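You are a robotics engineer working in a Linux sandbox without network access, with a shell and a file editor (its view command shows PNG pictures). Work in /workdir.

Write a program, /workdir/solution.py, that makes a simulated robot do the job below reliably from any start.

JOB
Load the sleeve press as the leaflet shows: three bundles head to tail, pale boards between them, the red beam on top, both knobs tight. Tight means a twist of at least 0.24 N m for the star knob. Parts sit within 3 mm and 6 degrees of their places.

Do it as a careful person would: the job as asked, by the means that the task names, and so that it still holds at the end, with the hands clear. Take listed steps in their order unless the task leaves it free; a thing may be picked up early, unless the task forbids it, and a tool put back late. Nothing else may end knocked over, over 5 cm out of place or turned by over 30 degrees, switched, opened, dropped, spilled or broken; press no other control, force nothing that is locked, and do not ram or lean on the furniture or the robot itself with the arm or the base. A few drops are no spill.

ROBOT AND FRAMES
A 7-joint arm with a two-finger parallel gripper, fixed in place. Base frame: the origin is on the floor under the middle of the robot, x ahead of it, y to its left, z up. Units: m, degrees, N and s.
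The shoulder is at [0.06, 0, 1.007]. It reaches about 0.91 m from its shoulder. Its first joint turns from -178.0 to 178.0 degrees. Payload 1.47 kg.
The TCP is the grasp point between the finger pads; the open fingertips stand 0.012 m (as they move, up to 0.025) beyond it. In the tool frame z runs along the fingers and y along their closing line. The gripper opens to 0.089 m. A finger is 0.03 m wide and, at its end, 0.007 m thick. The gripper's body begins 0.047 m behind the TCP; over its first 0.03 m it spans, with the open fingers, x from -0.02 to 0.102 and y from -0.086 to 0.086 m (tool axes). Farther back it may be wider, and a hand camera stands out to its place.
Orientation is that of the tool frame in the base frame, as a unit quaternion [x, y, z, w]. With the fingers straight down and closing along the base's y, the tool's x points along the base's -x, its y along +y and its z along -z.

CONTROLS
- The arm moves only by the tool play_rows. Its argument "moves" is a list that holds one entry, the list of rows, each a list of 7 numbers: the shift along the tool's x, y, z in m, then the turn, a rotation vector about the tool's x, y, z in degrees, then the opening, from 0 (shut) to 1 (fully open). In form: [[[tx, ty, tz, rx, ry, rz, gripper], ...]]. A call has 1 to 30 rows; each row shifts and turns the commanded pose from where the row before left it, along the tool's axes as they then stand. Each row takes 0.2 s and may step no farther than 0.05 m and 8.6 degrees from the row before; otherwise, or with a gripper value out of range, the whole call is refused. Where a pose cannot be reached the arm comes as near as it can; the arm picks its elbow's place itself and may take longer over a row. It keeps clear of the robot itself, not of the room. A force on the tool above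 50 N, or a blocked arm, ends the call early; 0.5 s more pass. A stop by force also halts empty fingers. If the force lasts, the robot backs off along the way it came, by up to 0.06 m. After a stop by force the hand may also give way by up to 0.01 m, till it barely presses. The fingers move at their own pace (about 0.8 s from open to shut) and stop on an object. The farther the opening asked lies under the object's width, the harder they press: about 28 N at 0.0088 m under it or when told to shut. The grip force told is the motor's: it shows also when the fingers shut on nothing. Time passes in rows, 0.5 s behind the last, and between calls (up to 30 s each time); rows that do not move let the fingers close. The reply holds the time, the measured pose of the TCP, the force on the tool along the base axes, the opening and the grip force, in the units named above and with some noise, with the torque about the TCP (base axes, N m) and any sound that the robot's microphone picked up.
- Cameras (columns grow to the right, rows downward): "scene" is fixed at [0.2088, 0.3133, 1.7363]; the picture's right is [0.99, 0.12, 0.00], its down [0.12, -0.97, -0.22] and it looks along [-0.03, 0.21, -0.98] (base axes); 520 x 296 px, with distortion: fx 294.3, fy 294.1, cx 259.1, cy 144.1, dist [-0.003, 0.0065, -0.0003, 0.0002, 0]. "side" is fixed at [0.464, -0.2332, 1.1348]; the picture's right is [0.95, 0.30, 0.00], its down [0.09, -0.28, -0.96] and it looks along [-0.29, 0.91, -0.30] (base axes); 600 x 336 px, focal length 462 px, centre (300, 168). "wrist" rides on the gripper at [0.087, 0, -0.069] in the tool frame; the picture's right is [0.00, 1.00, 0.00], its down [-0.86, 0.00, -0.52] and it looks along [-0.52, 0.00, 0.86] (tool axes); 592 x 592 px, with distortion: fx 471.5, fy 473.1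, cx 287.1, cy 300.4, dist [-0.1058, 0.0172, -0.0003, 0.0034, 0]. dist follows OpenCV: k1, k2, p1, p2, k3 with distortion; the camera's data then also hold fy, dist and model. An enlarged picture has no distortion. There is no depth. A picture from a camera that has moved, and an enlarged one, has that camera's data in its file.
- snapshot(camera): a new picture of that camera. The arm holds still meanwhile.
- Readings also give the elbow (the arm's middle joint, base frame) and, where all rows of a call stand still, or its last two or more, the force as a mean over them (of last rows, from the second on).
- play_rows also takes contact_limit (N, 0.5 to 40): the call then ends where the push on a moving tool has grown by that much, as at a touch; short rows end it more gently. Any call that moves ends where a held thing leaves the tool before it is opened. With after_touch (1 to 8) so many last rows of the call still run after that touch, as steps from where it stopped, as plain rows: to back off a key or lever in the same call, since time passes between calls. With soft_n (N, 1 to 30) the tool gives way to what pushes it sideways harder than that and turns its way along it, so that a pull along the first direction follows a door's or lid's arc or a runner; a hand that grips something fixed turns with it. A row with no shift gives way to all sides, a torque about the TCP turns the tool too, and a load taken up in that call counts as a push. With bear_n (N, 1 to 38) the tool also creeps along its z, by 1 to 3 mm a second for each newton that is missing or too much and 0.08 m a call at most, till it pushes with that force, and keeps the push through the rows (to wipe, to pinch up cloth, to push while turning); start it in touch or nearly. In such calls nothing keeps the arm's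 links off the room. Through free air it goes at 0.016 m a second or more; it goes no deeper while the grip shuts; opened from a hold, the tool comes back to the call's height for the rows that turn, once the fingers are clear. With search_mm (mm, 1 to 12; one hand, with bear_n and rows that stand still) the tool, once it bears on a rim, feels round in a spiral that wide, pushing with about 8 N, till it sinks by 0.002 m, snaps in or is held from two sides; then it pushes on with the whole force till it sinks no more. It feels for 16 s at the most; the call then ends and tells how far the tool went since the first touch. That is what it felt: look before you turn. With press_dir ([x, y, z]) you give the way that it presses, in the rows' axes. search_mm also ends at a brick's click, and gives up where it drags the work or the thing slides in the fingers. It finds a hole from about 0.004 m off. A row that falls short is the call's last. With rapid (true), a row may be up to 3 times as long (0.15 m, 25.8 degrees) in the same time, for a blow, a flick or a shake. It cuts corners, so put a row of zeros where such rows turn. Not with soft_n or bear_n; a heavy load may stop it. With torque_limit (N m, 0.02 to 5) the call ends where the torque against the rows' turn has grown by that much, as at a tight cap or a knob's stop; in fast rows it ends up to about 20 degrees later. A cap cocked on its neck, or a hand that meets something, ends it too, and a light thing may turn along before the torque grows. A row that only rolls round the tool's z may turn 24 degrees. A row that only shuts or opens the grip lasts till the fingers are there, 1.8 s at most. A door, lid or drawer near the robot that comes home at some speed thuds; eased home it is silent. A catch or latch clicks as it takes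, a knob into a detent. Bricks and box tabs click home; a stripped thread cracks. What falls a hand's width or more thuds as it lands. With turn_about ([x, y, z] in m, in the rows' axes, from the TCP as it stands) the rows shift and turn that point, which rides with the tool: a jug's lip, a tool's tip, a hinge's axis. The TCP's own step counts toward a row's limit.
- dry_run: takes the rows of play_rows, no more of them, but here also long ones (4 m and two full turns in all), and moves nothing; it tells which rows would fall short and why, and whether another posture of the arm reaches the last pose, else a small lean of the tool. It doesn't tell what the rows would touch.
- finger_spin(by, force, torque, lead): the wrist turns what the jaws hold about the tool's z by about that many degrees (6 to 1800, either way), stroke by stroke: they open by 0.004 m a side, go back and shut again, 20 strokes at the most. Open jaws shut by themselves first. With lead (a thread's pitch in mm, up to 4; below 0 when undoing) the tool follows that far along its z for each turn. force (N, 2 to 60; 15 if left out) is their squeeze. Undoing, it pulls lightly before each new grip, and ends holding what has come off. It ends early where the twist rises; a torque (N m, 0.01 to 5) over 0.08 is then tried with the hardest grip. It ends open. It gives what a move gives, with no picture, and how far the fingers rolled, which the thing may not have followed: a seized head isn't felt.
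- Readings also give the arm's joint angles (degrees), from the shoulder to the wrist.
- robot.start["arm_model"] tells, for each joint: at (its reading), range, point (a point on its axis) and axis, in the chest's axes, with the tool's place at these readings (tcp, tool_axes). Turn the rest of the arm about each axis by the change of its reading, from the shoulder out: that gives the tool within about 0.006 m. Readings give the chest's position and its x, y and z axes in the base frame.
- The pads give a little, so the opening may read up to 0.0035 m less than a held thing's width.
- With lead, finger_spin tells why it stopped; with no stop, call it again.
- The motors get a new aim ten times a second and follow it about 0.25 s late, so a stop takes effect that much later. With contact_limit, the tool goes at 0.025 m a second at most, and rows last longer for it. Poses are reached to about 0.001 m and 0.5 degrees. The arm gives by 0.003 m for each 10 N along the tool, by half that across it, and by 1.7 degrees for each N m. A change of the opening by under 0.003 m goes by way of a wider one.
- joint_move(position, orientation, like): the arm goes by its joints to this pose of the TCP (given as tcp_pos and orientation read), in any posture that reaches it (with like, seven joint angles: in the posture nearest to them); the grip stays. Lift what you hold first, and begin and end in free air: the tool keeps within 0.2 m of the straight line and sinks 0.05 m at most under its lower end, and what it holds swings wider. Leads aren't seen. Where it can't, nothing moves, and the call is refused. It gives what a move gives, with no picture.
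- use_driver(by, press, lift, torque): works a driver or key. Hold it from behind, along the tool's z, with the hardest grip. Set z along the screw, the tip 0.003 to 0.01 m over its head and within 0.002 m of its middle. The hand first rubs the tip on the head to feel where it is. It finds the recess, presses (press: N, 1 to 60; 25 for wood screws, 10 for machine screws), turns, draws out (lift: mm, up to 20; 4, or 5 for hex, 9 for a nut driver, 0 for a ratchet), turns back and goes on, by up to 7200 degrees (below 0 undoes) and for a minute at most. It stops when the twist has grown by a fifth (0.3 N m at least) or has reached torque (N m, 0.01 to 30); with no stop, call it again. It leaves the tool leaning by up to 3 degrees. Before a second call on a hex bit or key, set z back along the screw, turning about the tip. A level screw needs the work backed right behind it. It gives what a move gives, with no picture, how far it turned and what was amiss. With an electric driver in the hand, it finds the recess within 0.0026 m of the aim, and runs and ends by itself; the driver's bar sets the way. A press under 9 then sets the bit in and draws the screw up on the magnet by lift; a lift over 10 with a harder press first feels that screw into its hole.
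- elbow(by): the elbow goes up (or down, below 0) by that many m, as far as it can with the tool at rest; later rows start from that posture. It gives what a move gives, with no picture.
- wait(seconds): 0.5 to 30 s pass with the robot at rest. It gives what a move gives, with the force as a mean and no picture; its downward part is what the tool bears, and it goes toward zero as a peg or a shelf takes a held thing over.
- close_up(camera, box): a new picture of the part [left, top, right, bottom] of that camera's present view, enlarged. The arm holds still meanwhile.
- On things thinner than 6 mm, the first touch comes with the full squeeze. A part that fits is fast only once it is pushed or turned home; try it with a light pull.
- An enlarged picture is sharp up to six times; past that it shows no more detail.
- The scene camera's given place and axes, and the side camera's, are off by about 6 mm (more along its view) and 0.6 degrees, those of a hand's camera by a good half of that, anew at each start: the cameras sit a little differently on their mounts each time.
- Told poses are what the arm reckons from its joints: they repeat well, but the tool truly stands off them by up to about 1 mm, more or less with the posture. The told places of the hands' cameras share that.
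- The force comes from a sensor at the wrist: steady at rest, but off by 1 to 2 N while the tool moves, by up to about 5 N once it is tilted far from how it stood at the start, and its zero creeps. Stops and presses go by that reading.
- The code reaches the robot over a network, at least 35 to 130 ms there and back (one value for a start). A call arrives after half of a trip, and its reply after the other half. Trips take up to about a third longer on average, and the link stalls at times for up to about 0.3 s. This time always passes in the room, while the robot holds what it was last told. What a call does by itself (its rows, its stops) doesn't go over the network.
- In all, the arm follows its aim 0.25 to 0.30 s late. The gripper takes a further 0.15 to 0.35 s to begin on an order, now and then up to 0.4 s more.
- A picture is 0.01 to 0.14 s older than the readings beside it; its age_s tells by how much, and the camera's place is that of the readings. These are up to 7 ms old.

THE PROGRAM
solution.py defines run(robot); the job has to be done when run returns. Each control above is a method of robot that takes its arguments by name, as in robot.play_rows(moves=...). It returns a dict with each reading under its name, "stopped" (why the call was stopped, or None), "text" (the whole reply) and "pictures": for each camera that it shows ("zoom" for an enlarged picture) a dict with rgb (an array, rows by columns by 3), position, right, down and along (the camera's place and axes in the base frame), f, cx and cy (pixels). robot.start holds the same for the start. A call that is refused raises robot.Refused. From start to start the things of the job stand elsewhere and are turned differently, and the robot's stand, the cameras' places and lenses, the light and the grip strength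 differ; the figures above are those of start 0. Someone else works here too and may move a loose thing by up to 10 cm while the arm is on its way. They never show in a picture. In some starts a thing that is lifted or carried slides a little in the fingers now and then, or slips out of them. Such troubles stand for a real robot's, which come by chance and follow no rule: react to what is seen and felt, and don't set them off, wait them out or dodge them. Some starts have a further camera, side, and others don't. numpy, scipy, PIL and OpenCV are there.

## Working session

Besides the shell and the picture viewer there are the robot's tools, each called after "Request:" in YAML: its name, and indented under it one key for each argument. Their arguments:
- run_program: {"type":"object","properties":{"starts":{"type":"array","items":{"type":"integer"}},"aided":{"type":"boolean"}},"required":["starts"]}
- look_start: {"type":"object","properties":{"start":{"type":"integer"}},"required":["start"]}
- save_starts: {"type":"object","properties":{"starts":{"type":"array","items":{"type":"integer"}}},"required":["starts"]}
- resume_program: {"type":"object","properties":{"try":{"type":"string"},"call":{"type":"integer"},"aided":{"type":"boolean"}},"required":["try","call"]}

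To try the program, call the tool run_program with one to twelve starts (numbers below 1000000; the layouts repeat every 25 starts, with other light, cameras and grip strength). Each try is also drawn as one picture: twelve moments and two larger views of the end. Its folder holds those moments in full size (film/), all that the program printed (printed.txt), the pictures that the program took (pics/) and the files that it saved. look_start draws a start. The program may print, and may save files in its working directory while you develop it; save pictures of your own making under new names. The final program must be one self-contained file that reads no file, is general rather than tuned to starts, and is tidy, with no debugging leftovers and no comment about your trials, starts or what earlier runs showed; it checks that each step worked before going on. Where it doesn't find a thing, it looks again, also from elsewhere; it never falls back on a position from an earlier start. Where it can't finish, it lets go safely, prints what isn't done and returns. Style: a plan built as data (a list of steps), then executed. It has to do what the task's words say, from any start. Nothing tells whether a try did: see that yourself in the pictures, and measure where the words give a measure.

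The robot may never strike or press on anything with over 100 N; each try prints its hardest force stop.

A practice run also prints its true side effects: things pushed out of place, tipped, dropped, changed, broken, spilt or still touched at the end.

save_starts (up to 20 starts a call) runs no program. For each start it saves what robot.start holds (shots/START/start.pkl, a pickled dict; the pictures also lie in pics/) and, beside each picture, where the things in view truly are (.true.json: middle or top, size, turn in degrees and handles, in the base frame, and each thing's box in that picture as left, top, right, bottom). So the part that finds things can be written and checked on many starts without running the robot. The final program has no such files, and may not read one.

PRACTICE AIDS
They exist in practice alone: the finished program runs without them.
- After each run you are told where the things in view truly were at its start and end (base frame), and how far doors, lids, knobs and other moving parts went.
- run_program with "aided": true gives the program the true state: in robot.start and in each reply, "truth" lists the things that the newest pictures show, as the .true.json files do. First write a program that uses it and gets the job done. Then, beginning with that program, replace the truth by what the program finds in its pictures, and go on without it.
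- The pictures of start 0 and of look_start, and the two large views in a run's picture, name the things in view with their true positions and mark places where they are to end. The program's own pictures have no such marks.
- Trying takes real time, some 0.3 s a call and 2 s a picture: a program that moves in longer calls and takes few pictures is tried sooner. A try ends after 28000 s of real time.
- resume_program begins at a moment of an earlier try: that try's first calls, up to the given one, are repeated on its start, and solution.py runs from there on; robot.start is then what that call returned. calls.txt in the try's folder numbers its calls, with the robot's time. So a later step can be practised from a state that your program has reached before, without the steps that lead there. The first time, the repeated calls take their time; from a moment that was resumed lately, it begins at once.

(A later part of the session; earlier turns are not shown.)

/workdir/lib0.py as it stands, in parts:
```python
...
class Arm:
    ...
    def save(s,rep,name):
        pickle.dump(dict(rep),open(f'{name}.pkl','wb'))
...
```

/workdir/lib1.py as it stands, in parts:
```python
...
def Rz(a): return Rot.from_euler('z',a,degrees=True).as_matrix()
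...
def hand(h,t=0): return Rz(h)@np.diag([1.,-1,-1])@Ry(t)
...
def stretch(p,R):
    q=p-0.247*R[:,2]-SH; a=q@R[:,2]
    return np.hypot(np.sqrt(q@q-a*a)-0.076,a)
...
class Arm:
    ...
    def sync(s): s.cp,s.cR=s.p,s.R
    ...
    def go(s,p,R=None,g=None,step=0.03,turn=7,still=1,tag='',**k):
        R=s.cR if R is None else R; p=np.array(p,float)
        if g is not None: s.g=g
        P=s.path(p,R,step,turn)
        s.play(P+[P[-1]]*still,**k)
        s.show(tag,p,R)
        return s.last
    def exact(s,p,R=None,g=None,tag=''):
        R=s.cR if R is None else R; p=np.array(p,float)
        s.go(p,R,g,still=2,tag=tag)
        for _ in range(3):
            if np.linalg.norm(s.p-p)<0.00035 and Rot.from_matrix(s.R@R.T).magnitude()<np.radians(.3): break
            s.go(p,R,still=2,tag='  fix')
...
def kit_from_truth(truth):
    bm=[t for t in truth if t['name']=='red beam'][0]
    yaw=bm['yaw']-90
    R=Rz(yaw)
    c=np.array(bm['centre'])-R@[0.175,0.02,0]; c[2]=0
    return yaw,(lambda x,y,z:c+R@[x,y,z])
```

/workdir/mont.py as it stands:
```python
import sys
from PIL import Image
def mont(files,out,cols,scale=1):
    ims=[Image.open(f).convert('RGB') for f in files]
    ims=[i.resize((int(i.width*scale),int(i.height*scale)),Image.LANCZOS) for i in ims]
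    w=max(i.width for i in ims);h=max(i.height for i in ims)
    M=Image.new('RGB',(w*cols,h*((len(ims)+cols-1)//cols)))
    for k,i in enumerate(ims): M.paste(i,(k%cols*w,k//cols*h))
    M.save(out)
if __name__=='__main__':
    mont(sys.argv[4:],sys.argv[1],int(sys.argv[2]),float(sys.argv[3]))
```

```bash
cd /workdir; cat runs/013_start0/printed.txt | cut -c1-230 | head -30
```

```text
   mean force: [0.31, 0.24, 0.33] / fingers rolled: 630.0 / strokes: 5
    [(0.857, 135.0, [0.848, 0.865]), (0.878, 60.0, [0.868, 0.889]), (0.876, -122.0, [0.865, 0.886])]
   mean force: [0.02, 0.64, 0.4] / fingers rolled: 630.0 / strokes: 5
    [(0.857, 135.0, [0.848, 0.865]), (0.876, 150.0, [0.866, 0.887]), (0.876, -122.0, [0.865, 0.886])]
    [(0.857, 135.0, [0.848, 0.865]), (0.876, 150.0, [0.866, 0.887]), (0.876, -122.0, [0.865, 0.886])]
knob 0.095
[(135, -0.02, 0.3), (120, -0.02, 0.3), (105, 0.03, 1.5), (90, 0.03, 1.6), (75, 0.03, 1.1), (60, 0.02, 0.7), (45, 0.03, 0.6), (30, 0.03, 1.0), (15, 0.03, 0.5)]
    [(0.857, 135.0, [0.848, 0.865]), (0.876, 15.0, [0.865, 0.886]), (0.876, -122.0, [0.865, 0.886])]
knob -0.095
[(133, -0.01, 0.1), (118, -0.03, 0.3), (104, 0.03, 0.3), (88, 0.02, 0.4), (73, 0.02, 0.4), (58, 0.03, 0.3), (43, 0.03, 0.3), (28, 0.04, 0.2), (13, 0.02, 0.2)]
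    [(0.857, 135.0, [0.848, 0.865]), (0.876, 15.0, [0.865, 0.886])]
knob 0.095
[(135, -0.01, 0.3), (120, 0.01, 0.2), (105, 0.02, 0.8), (90, 0.04, 0.2), (75, 0.03, 0.3), (60, 0.04, 0.9), (45, 0.03, 0.9), (30, 0.03, 0.8), (15, 0.02, 0.2)]
    [(0.857, 135.0, [0.848, 0.865]), (0.875, -120.0, [0.865, 0.886]), (0.875, 103.0, [0.865, 0.886])]
knob -0.095
[(133, 0.02, 0.2), (118, 0.01, 0.2), (103, -0.03, 0.1), (88, -0.02, 0.3), (73, 0.01, 0.2), (58, 0.05, 0.2), (43, 0.13, 0.2), (28, -0.13, 0.1), (13, 0.07, -5.1)]
    [(0.857, 135.0, [0.848, 0.865]), (0.875, -108.0, [0.865, 0.886])]
knob 0.095
   !! stopped in row 3: the torque grew by the amount asked; the commanded pose is now the measured one
[(147, 0.04, -0.1), (132, -0.04, 0.0), (116, 0.07, 0.5), (102, -0.09, 0.0), (87, 0.14, 0.8), (78, -0.15, 0.0)]
    [(0.856, 135.0, [0.848, 0.865]), (0.875, -176.0, [0.865, 0.886]), (0.875, -43.0, [0.864, 0.885])]
knob -0.095
   !! stopped in row 3: the torque grew by the amount asked; the commanded pose is now the measured one
[(121, -0.03, 0.1), (109, 0.18, 8.0)]
    [(0.857, 136.0, [0.848, 0.865]), (0.875, -115.0, [0.865, 0.886]), (0.875, -18.0, [0.864, 0.885])]
knob 0.095
   !! stopped in row 3: the torque grew by the amount asked; the commanded pose is now the measured one
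[(140, -0.06, 0.2), (125, 0.0, 2.0), (110, 0.07, 0.2), (95, 0.07, 0.3), (80, 0.16, 0.2), (66, 0.31, 0.9), (50, 0.24, 0.2), (35, 0.0, 0.1), (26, -0.09, 0.3)]
    [(0.856, 136.0, [0.848, 0.865]), (0.875, 165.0, [0.864, 0.886]), (0.875, 7.0, [0.864, 0.885])]
knob -0.095
```

```bash
cd /workdir; python3 - <<'E'
from PIL import Image
import glob
fs=sorted(glob.glob('runs/013_start0/pics/*side.png'))[-11:]
print([f[-12:-9] for f in fs])
M=Image.new('RGB',(4*450,3*390))
for k,f in enumerate(fs): M.paste(Image.open(f).crop((280,130,430,260)).resize((450,390),Image.LANCZOS),(k%4*450,k//4*390))
M.save('/tmp/a.png')
E
```

```text
['280', '290', '291', '311', '333', '355', '377', '396', '410', '432', '446']
```

View /tmp/a.png

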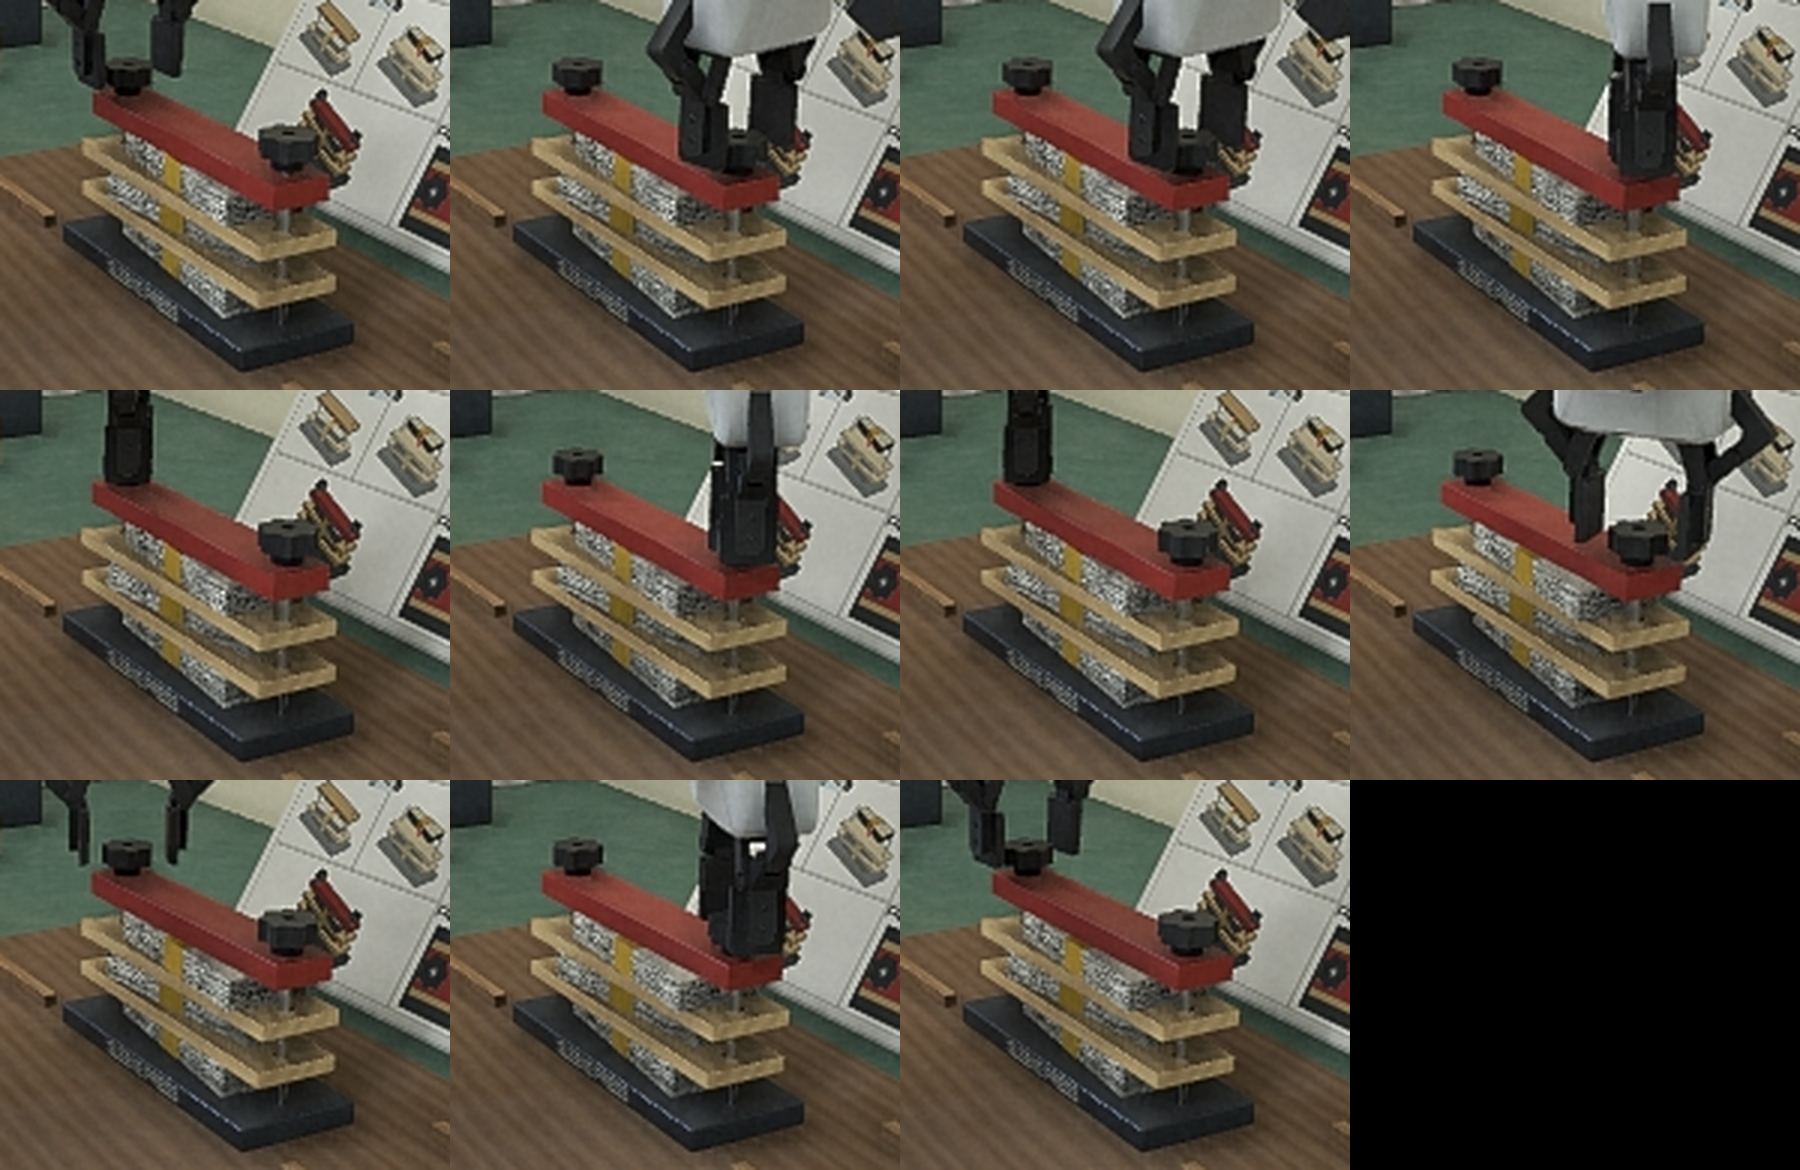

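```bash
cd /workdir; cat > exp.py <<'E'
def ex(r): return ' / '.join(l for l in r['text'].split('\n') if l.split(':')[0] not in ('clock','tcp_pos','orientation','contact_force','wrist_torque','grip_width','finger_force','joint angles','elbow','chest position','chest axes','mean force',"joints allow a turn about the tool's z of"))
def kn(robot,cam='side'):
    r=robot.snapshot(camera=cam)
    print('   ',' | '.join(f"{t['name'].split()[-1][:3]} {round(t['centre'][0]*1000)} {round(t['centre'][1]*1000)} {round(t['centre'][2]*1000)} {t['yaw']:.0f}" for t in sorted(r['truth'],key=lambda t:(t['name'][:4]=='star',round(t['centre'][2],2),t['centre'][0])) if t['centre'][2]>0.77 and t['name'][:4] not in ('iron','pres'))); return r['truth']
E
cat lib1.py exp.py > solution.py; cat >> solution.py <<'E'
def run(robot):
    A=Arm(robot); A.show=lambda *a,**k:None
    K=lambda x,y,z:np.array([0.2935,0.6053,z])+Rz(-45)@[x,y,0]
    def spin(by,tq):
        A.last=r=robot.finger_spin(by=by,lead=1.25,torque=tq); A.sync(); print(ex(r),r['tcp_pos']); kn(robot)
    def goto(x):
        k=min([t for t in robot.snapshot(camera='side')['truth'] if 'knob' in t['name']],key=lambda t:np.linalg.norm(t['centre']-K(x,0,.88)))
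        h=45+(k['yaw']-45+22.5)%45-22.5
        A.go([*A.cp[:2],0.93]); A.go(K(x,0,0.93),hand(h)); A.exact(K(x,0,.92)); A.go(K(x,0,k['centre'][2]+0.022),step=0.005,contact_limit=4); print('knob',x)
    kn(robot); spin(630,0.35)
    goto(.095); spin(1440,0.35)
    robot.wait(seconds=10); kn(robot)
    goto(-.095); spin(720,0.35)
    robot.wait(seconds=10); kn(robot)
    goto(.095); spin(720,0.35)
    goto(-.095); spin(720,0.35)
    robot.wait(seconds=30); kn(robot)
E
```

```text
(no output)
```

Request:
resume_program:
  try: "012_start0"
  call: 235
  aided: true

```text
start 0: the program ran to its end; ended at 756 s after 48 calls; force stops 0; side effects: none; picture: runs/014_start0/film.png
truly, at the start (base frame, m): yellow strapped bundle middle [0.054, 0.634, 0.762], turned -42.0 degrees; pale pressing board middle [0.122, 0.804, 0.767], turned 45.0 degrees; yellow strapped bundle middle [0.189, 0.5, 0.762], turned -47.0 degrees; pale pressing board middle [0.182, 0.744, 0.767], turned 45.0 degrees; yellow strapped bundle middle [0.323, 0.366, 0.762], turned -41.0 degrees; red beam middle [0.431, 0.495, 0.77], turned 45.0 degrees; star knob middle [0.456, 0.4, 0.762], turned -45.0 degrees; star knob middle [0.526, 0.468, 0.762], turned -37.0 degrees; press kit board middle [0.272, 0.583, 0.751], turned -45.0 degrees; iron press bed middle [0.293, 0.605, 0.816], turned -45.0 degrees
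truly, at the end (base frame, m): yellow strapped bundle middle [0.294, 0.606, 0.778], turned -45.0 degrees; pale pressing board middle [0.293, 0.606, 0.823], turned 135.0 degrees; yellow strapped bundle middle [0.295, 0.606, 0.808], turned 135.0 degrees; pale pressing board middle [0.293, 0.606, 0.793], turned 135.0 degrees; yellow strapped bundle middle [0.294, 0.604, 0.838], turned -46.0 degrees; red beam middle [0.294, 0.604, 0.856], turned 135.0 degrees; star knob middle [0.36, 0.538, 0.875], turned 146.0 degrees; star knob middle [0.227, 0.672, 0.875], turned 44.0 degrees; iron press bed middle [0.294, 0.605, 0.816], turned -45.0 degrees; press kit board middle [0.272, 0.583, 0.751], turned -45.0 degrees; press leaflet middle [0.47, 0.824, 0.873], turned -44.0 degrees
    bun 294 606 778 -45 | boa 293 606 793 135 | bun 295 606 808 135 | boa 293 606 823 135 | bun 294 604 838 -46 | bea 293 604 857 135 | kno 227 672 878 148 | kno 360 538 878 60
fingers rolled: 630.0 / strokes: 5 [0.2261, 0.6731, 0.8977]
    bun 294 606 778 -45 | boa 293 606 793 135 | bun 295 606 808 135 | boa 293 606 823 135 | bun 294 604 838 -46 | bea 293 604 857 135 | kno 227 672 876 -121 | kno 360 538 878 60
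knob 0.095
fingers rolled: 984.0 / strokes: 8 / stopped: the twist at the wrist rose to the torque asked for [0.3601, 0.5382, 0.8974]
    bun 294 606 778 -45 | boa 293 606 793 135 | bun 295 606 808 135 | boa 293 606 824 135 | bun 294 604 839 -46 | bea 294 604 857 135 | kno 227 672 876 -121 | kno 360 538 875 146
    bun 294 606 778 -45 | boa 293 606 793 135 | bun 295 606 808 135 | boa 293 606 824 135 | bun 294 604 839 -46 | bea 294 604 857 135 | kno 227 672 876 -121 | kno 360 538 875 146
knob -0.095
fingers rolled: 167.0 / strokes: 4 / stopped: the twist at the wrist rose to the torque asked for [0.2271, 0.6716, 0.8974]
    bun 294 606 778 -45 | boa 293 606 793 135 | bun 295 606 808 135 | boa 293 606 823 135 | bun 294 604 838 -46 | bea 294 604 856 135 | kno 227 672 875 45 | kno 360 538 875 146
    bun 294 606 778 -45 | boa 293 606 793 135 | bun 295 606 808 135 | boa 293 606 823 135 | bun 294 604 838 -46 | bea 294 604 856 135 | kno 227 672 875 45 | kno 360 538 875 146
knob 0.095
fingers rolled: 15.0 / strokes: 2 / stopped: the twist at the wrist rose to the torque asked for [0.3603, 0.5385, 0.8967]
    bun 294 606 778 -45 | boa 294 606 793 135 | bun 295 606 808 135 | boa 293 606 823 135 | bun 294 604 838 -46 | bea 294 604 856 135 | kno 227 672 875 45 | kno 360 538 875 146
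knob -0.095
fingers rolled: 1.0 / strokes: 2 / stopped: the twist at the wrist rose to the torque asked for [0.2275, 0.6715, 0.8981]
    bun 294 606 778 -45 | boa 293 606 793 135 | bun 295 606 808 135 | boa 293 606 823 135 | bun 294 604 838 -46 | bea 294 604 856 135 | kno 227 672 875 44 | kno 360 538 875 146
    bun 294 606 778 -45 | boa 293 606 793 135 | bun 295 606 808 135 | boa 293 606 823 135 | bun 294 604 838 -46 | bea 294 604 856 135 | kno 227 672 875 44 | kno 360 538 875 146
```

```bash
cd /workdir
cat lib1.py > solution.py; cat >> solution.py <<'E'
import json
def look(P,h,t,d):
    R=hand(h,t); ray=np.array([-np.sin(np.radians(24)),0,np.cos(np.radians(24))])
    return P-R@(np.array([0.087,0,-0.069])+d*ray),R
def run(robot):
    A=Arm(robot); A.show=lambda *a,**k:None; log=[]
    yaw,K=kit_from_truth(robot.start['truth'])
    def shot(tag,P,h,t,d,g=1):
        p,R=look(P,yaw+h,t,d)
        if stretch(p,R)>0.64: print('skip',tag,h,t,stretch(p,R)); return
        z=max(p[2],0.93)
        if A.cp[2]<0.925: A.go([*A.cp[:2],0.93],g=g)
        if p[2]<0.925: A.go([*p[:2],0.93] if stretch(np.array([*p[:2],0.93]),R)<0.64 else K(-.16,-.05,.93),R,g=g)
        A.go(p,R,g=g,still=2)
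        r=robot.snapshot(camera='wrist'); log.append(dict(tag=tag,truth=r['truth'],tcp=A.last['tcp_pos'],q=A.last['orientation'],w=A.last['grip_width'],J=A.last['joint angles']))
        return r['truth']
    for h,t,d in [(215,15,.26),(180,20,.27),(135,30,.28),(90,10,.27),(55,28,.28)]:
        shot('cal',K(0,0,.768),h,t,d)
    tr=[]
    for x in (-.17,.17): tr+=shot('survey',K(x,-.03,.76),90,28,.40) or []
    for name,near,h,t,d,g in [('knob',(.26,-.03),180,20,.17,.6),('beam',(.175,.02),90,20,.22,.65),('bundle',(0,-.148),180,13,.2,.75),('pressing',(-.177,.02),90,20,.22,.84)]:
        o=min([o for o in tr if name in o['name']],key=lambda o:np.linalg.norm(o['centre']-K(*near,.76)))
        shot(name,np.array(o['centre']),h,t,d,g)
    json.dump(log,open('log.json','w'))
E
```

```text
(no output)
```

Request:
run_program:
  starts: [26,27,32,43,45,46]
  aided: true

```text
start 26: the program ran to its end; ended at 44 s after 29 calls; force stops 0; side effects: none; picture: runs/015_start26/film.png
truly, at the start (base frame, m): yellow strapped bundle middle [0.437, 0.51, 0.762], turned -87.0 degrees; pale pressing board middle [0.605, 0.582, 0.767], turned 0.0 degrees; yellow strapped bundle middle [0.437, 0.32, 0.762], turned -92.0 degrees; pale pressing board middle [0.605, 0.497, 0.767], turned 0.0 degrees; yellow strapped bundle middle [0.437, 0.13, 0.762], turned -86.0 degrees; red beam middle [0.605, 0.145, 0.77], turned 0.0 degrees; star knob middle [0.548, 0.043, 0.762], turned -24.0 degrees; star knob middle [0.651, 0.048, 0.762], turned -136.0 degrees; press kit board middle [0.555, 0.32, 0.751], turned -90.0 degrees; iron press bed middle [0.585, 0.32, 0.816], turned -90.0 degrees
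truly, at the end (base frame, m): yellow strapped bundle middle [0.437, 0.51, 0.762], turned -87.0 degrees; pale pressing board middle [0.605, 0.582, 0.767], turned 0.0 degrees; yellow strapped bundle middle [0.437, 0.32, 0.762], turned -92.0 degrees; pale pressing board middle [0.605, 0.497, 0.767], turned 0.0 degrees; yellow strapped bundle middle [0.437, 0.13, 0.762], turned -86.0 degrees; red beam middle [0.605, 0.145, 0.77], turned 0.0 degrees; star knob middle [0.548, 0.043, 0.762], turned -24.0 degrees; star knob middle [0.651, 0.048, 0.762], turned -136.0 degrees; iron press bed middle [0.585, 0.32, 0.816], turned -90.0 degrees; press kit board middle [0.555, 0.32, 0.751], turned -90.0 degrees; press leaflet middle [0.911, 0.267, 0.873], turned -95.0 degrees

start 27: the program ran to its end; ended at 45 s after 29 calls; force stops 0; side effects: none; picture: runs/015_start27/film.png
truly, at the start (base frame, m): yellow strapped bundle middle [0.387, 0.51, 0.762], turned -87.0 degrees; pale pressing board middle [0.555, 0.582, 0.767], turned 0.0 degrees; yellow strapped bundle middle [0.417, 0.33, 0.762], turned -110.0 degrees; pale pressing board middle [0.555, 0.497, 0.767], turned 0.0 degrees; yellow strapped bundle middle [0.387, 0.13, 0.762], turned -86.0 degrees; red beam middle [0.555, 0.145, 0.77], turned 0.0 degrees; star knob middle [0.505, 0.06, 0.762], turned -90.0 degrees; star knob middle [0.579, 0.055, 0.762], turned -57.0 degrees; press kit board middle [0.505, 0.32, 0.751], turned -90.0 degrees; iron press bed middle [0.535, 0.32, 0.816], turned -90.0 degrees
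truly, at the end (base frame, m): yellow strapped bundle middle [0.387, 0.51, 0.762], turned -87.0 degrees; pale pressing board middle [0.555, 0.582, 0.767], turned 0.0 degrees; yellow strapped bundle middle [0.417, 0.33, 0.762], turned -110.0 degrees; pale pressing board middle [0.555, 0.497, 0.767], turned 0.0 degrees; yellow strapped bundle middle [0.387, 0.13, 0.762], turned -86.0 degrees; red beam middle [0.555, 0.145, 0.77], turned 0.0 degrees; star knob middle [0.505, 0.06, 0.762], turned -90.0 degrees; star knob middle [0.579, 0.055, 0.762], turned -57.0 degrees; iron press bed middle [0.535, 0.32, 0.816], turned -90.0 degrees; press kit board middle [0.505, 0.32, 0.751], turned -90.0 degrees; press leaflet middle [0.849, 0.273, 0.873], turned -98.0 degrees

start 32: the program ran to its end; ended at 39 s after 27 calls; force stops 0; side effects: none; picture: runs/015_start32/film.png
truly, at the start (base frame, m): yellow strapped bundle middle [0.125, 0.634, 0.762], turned -42.0 degrees; pale pressing board middle [0.193, 0.804, 0.767], turned 45.0 degrees; yellow strapped bundle middle [0.286, 0.492, 0.762], turned -158.0 degrees; pale pressing board middle [0.253, 0.744, 0.767], turned 45.0 degrees; yellow strapped bundle middle [0.394, 0.366, 0.762], turned -41.0 degrees; red beam middle [0.502, 0.495, 0.77], turned 45.0 degrees; star knob middle [0.527, 0.4, 0.762], turned -45.0 degrees; star knob middle [0.587, 0.46, 0.762], turned -45.0 degrees; press kit board middle [0.343, 0.583, 0.751], turned -45.0 degrees; iron press bed middle [0.364, 0.605, 0.816], turned -45.0 degrees
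truly, at the end (base frame, m): yellow strapped bundle middle [0.125, 0.634, 0.762], turned -42.0 degrees; pale pressing board middle [0.193, 0.804, 0.767], turned 45.0 degrees; yellow strapped bundle middle [0.286, 0.492, 0.762], turned -158.0 degrees; pale pressing board middle [0.253, 0.744, 0.767], turned 45.0 degrees; yellow strapped bundle middle [0.394, 0.366, 0.762], turned -41.0 degrees; red beam middle [0.502, 0.495, 0.77], turned 45.0 degrees; star knob middle [0.527, 0.4, 0.762], turned -45.0 degrees; star knob middle [0.587, 0.46, 0.762], turned -45.0 degrees; press kit board middle [0.343, 0.583, 0.751], turned -45.0 degrees; iron press bed middle [0.364, 0.605, 0.816], turned -45.0 degrees
skip cal 215 15 0.6557099408013132
   !! out of reach, approached as far as the arm can: row 3 (row 3: joint 1 at its end (1 is at the shoulder); short by 0.02 m and 7.0 degrees)
   !! out of reach, approached as far as the arm can: row 1 (row 1: joint 1 at its end (1 is at the shoulder); short by 0.019 m and 7.0 degrees)

start 43: the program ran to its end; ended at 42 s after 29 calls; force stops 0; side effects: none; picture: runs/015_start43/film.png
truly, at the start (base frame, m): yellow strapped bundle middle [-0.016, 0.564, 0.762], turned -42.0 degrees; pale pressing board middle [0.052, 0.733, 0.767], turned 45.0 degrees; yellow strapped bundle middle [0.165, 0.405, 0.762], turned 44.0 degrees; pale pressing board middle [0.112, 0.673, 0.767], turned 45.0 degrees; yellow strapped bundle middle [0.252, 0.295, 0.762], turned -41.0 degrees; red beam middle [0.361, 0.424, 0.77], turned 45.0 degrees; star knob middle [0.372, 0.321, 0.762], turned 162.0 degrees; star knob middle [0.445, 0.389, 0.762], turned -45.0 degrees; iron press bed middle [0.223, 0.534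, 0.816], turned -45.0 degrees; press kit board middle [0.202, 0.513, 0.751], turned -45.0 degrees
truly, at the end (base frame, m): yellow strapped bundle middle [-0.016, 0.564, 0.762], turned -42.0 degrees; pale pressing board middle [0.052, 0.733, 0.767], turned 45.0 degrees; yellow strapped bundle middle [0.165, 0.405, 0.762], turned 44.0 degrees; pale pressing board middle [0.112, 0.673, 0.767], turned 45.0 degrees; yellow strapped bundle middle [0.252, 0.295, 0.762], turned -41.0 degrees; red beam middle [0.361, 0.424, 0.77], turned 45.0 degrees; star knob middle [0.372, 0.321, 0.762], turned 162.0 degrees; star knob middle [0.445, 0.389, 0.762], turned -45.0 degrees; iron press bed middle [0.223, 0.534, 0.816], turned -45.0 degrees; press kit board middle [0.202, 0.513, 0.751], turned -45.0 degrees; press leaflet middle [0.498, 0.693, 0.873], turned -39.0 degrees

start 45: the program ran to its end; ended at 43 s after 29 calls; force stops 0; side effects: none; picture: runs/015_start45/film.png
truly, at the start (base frame, m): yellow strapped bundle middle [0.387, 0.41, 0.762], turned -87.0 degrees; pale pressing board middle [0.555, 0.482, 0.767], turned 0.0 degrees; yellow strapped bundle middle [0.397, 0.217, 0.762], turned -154.0 degrees; pale pressing board middle [0.555, 0.397, 0.767], turned 0.0 degrees; yellow strapped bundle middle [0.387, 0.03, 0.762], turned -86.0 degrees; red beam middle [0.555, 0.045, 0.77], turned 0.0 degrees; star knob middle [0.505, -0.04, 0.762], turned -90.0 degrees; star knob middle [0.59, -0.04, 0.762], turned -90.0 degrees; iron press bed middle [0.535, 0.22, 0.816], turned -90.0 degrees; press kit board middle [0.505, 0.22, 0.751], turned -90.0 degrees; press leaflet middle [0.817, 0.131, 0.873], turned -93.0 degrees
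truly, at the end (base frame, m): yellow strapped bundle middle [0.387, 0.41, 0.762], turned -87.0 degrees; pale pressing board middle [0.555, 0.482, 0.767], turned 0.0 degrees; yellow strapped bundle middle [0.397, 0.217, 0.762], turned -154.0 degrees; pale pressing board middle [0.555, 0.397, 0.767], turned 0.0 degrees; yellow strapped bundle middle [0.387, 0.03, 0.762], turned -86.0 degrees; red beam middle [0.555, 0.045, 0.77], turned 0.0 degrees; star knob middle [0.505, -0.04, 0.762], turned -90.0 degrees; star knob middle [0.59, -0.04, 0.762], turned -90.0 degrees; iron press bed middle [0.535, 0.22, 0.816], turned -90.0 degrees; press kit board middle [0.505, 0.22, 0.751], turned -90.0 degrees; press leaflet middle [0.817, 0.131, 0.873], turned -93.0 degrees

start 46: the program ran to its end; ended at 42 s after 27 calls; force stops 0; side effects: none; picture: runs/015_start46/film.png
truly, at the start (base frame, m): yellow strapped bundle middle [0.161, 0.599, 0.762], turned -42.0 degrees; pale pressing board middle [0.228, 0.769, 0.767], turned 45.0 degrees; yellow strapped bundle middle [0.295, 0.465, 0.762], turned -47.0 degrees; pale pressing board middle [0.289, 0.709, 0.767], turned 45.0 degrees; yellow strapped bundle middle [0.429, 0.33, 0.762], turned -41.0 degrees; red beam middle [0.537, 0.46, 0.77], turned 45.0 degrees; star knob middle [0.562, 0.364, 0.762], turned -45.0 degrees; star knob middle [0.622, 0.424, 0.762], turned -45.0 degrees; press kit board middle [0.378, 0.548, 0.751], turned -45.0 degrees; iron press bed middle [0.4, 0.569, 0.816], turned -45.0 degrees
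truly, at the end (base frame, m): yellow strapped bundle middle [0.161, 0.599, 0.762], turned -42.0 degrees; pale pressing board middle [0.228, 0.769, 0.767], turned 45.0 degrees; yellow strapped bundle middle [0.295, 0.465, 0.762], turned -47.0 degrees; pale pressing board middle [0.289, 0.709, 0.767], turned 45.0 degrees; yellow strapped bundle middle [0.429, 0.33, 0.762], turned -41.0 degrees; red beam middle [0.537, 0.46, 0.77], turned 45.0 degrees; star knob middle [0.562, 0.364, 0.762], turned -45.0 degrees; star knob middle [0.622, 0.424, 0.762], turned -45.0 degrees; iron press bed middle [0.4, 0.569, 0.816], turned -45.0 degrees; press kit board middle [0.378, 0.548, 0.751], turned -45.0 degrees; press leaflet middle [0.625, 0.769, 0.873], turned -34.0 degrees
skip cal 215 15 0.6484195903166049
```

```bash
cd /workdir; python3 - <<'E'
import json,glob,numpy as np
for d in ['runs/015_start32','runs/015_start45','runs/015_start26']:
    L=json.load(open(d+'/log.json')); print(d,[ (l['tag'][:3],np.round(l['J']).astype(int).tolist()) for l in L])
E
python3 mont.py /tmp/a.png 6 0.5 $(for s in 26 27 32 43 45 46; do F=($(ls runs/015_start$s/pics/*wrist.png)); echo ${F[2]} ${F[-6]} ${F[-5]} ${F[-4]} ${F[-2]} ${F[-1]}; done)
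```

```text
runs/015_start32 [('cal', [58, 39, -7, 69, 26, 71, -90]), ('cal', [67, 15, -10, 112, 34, 33, -58]), ('cal', [83, 36, -26, 76, 14, 61, 12]), ('cal', [111, 33, -46, 94, -2, 48, 64]), ('sur', [113, 24, -35, 85, -5, 53, 40]), ('sur', [105, -12, -52, 120, -20, 41, 19]), ('kno', [172, -58, -121, 80, -29, 68, -88]), ('bea', [175, -39, -117, 106, -54, 44, 38]), ('bun', [171, -57, -97, 111, -51, 63, -43]), ('pre', [175, -57, -91, 105, -52, 68, -25])]
runs/015_start45 [('cal', [19, 16, -3, 101, 16, 68, -116]), ('cal', [19, 6, -5, 117, 25, 55, -90]), ('cal', [19, -15, 1, 147, 32, 24, -52]), ('cal', [6, 4, 21, 119, -8, 49, 32]), ('cal', [15, 2, 27, 123, -35, 54, 97]), ('sur', [21, -2, 33, 111, -26, 56, 66]), ('sur', [17, -42, -6, 148, -13, 47, 18]), ('kno', [94, -33, -109, 126, -16, 50, -96]), ('bea', [34, -9, -29, 146, -15, 23, 18]), ('bun', [70, -16, -47, 148, 0, 38, -65]), ('pre', [73, 24, -31, 108, -4, 37, 48])]
runs/015_start26 [('cal', [34, 34, -15, 77, 24, 75, -111]), ('cal', [38, 20, -18, 98, 30, 58, -84]), ('cal', [48, 1, -19, 131, 24, 20, -37]), ('cal', [56, 23, -27, 95, 6, 56, 29]), ('cal', [79, 26, -39, 98, -14, 56, 86]), ('sur', [78, 23, -28, 83, -13, 60, 58]), ('sur', [69, -32, -38, 134, -42, 55, 52]), ('kno', [101, -67, -95, 118, -53, 64, -61]), ('bea', [122, -20, -103, 128, -46, 35, 51]), ('bun', [132, -48, -92, 128, -50, 52, -21]), ('pre', [86, 61, -65, 72, 45, 60, 28])]
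```

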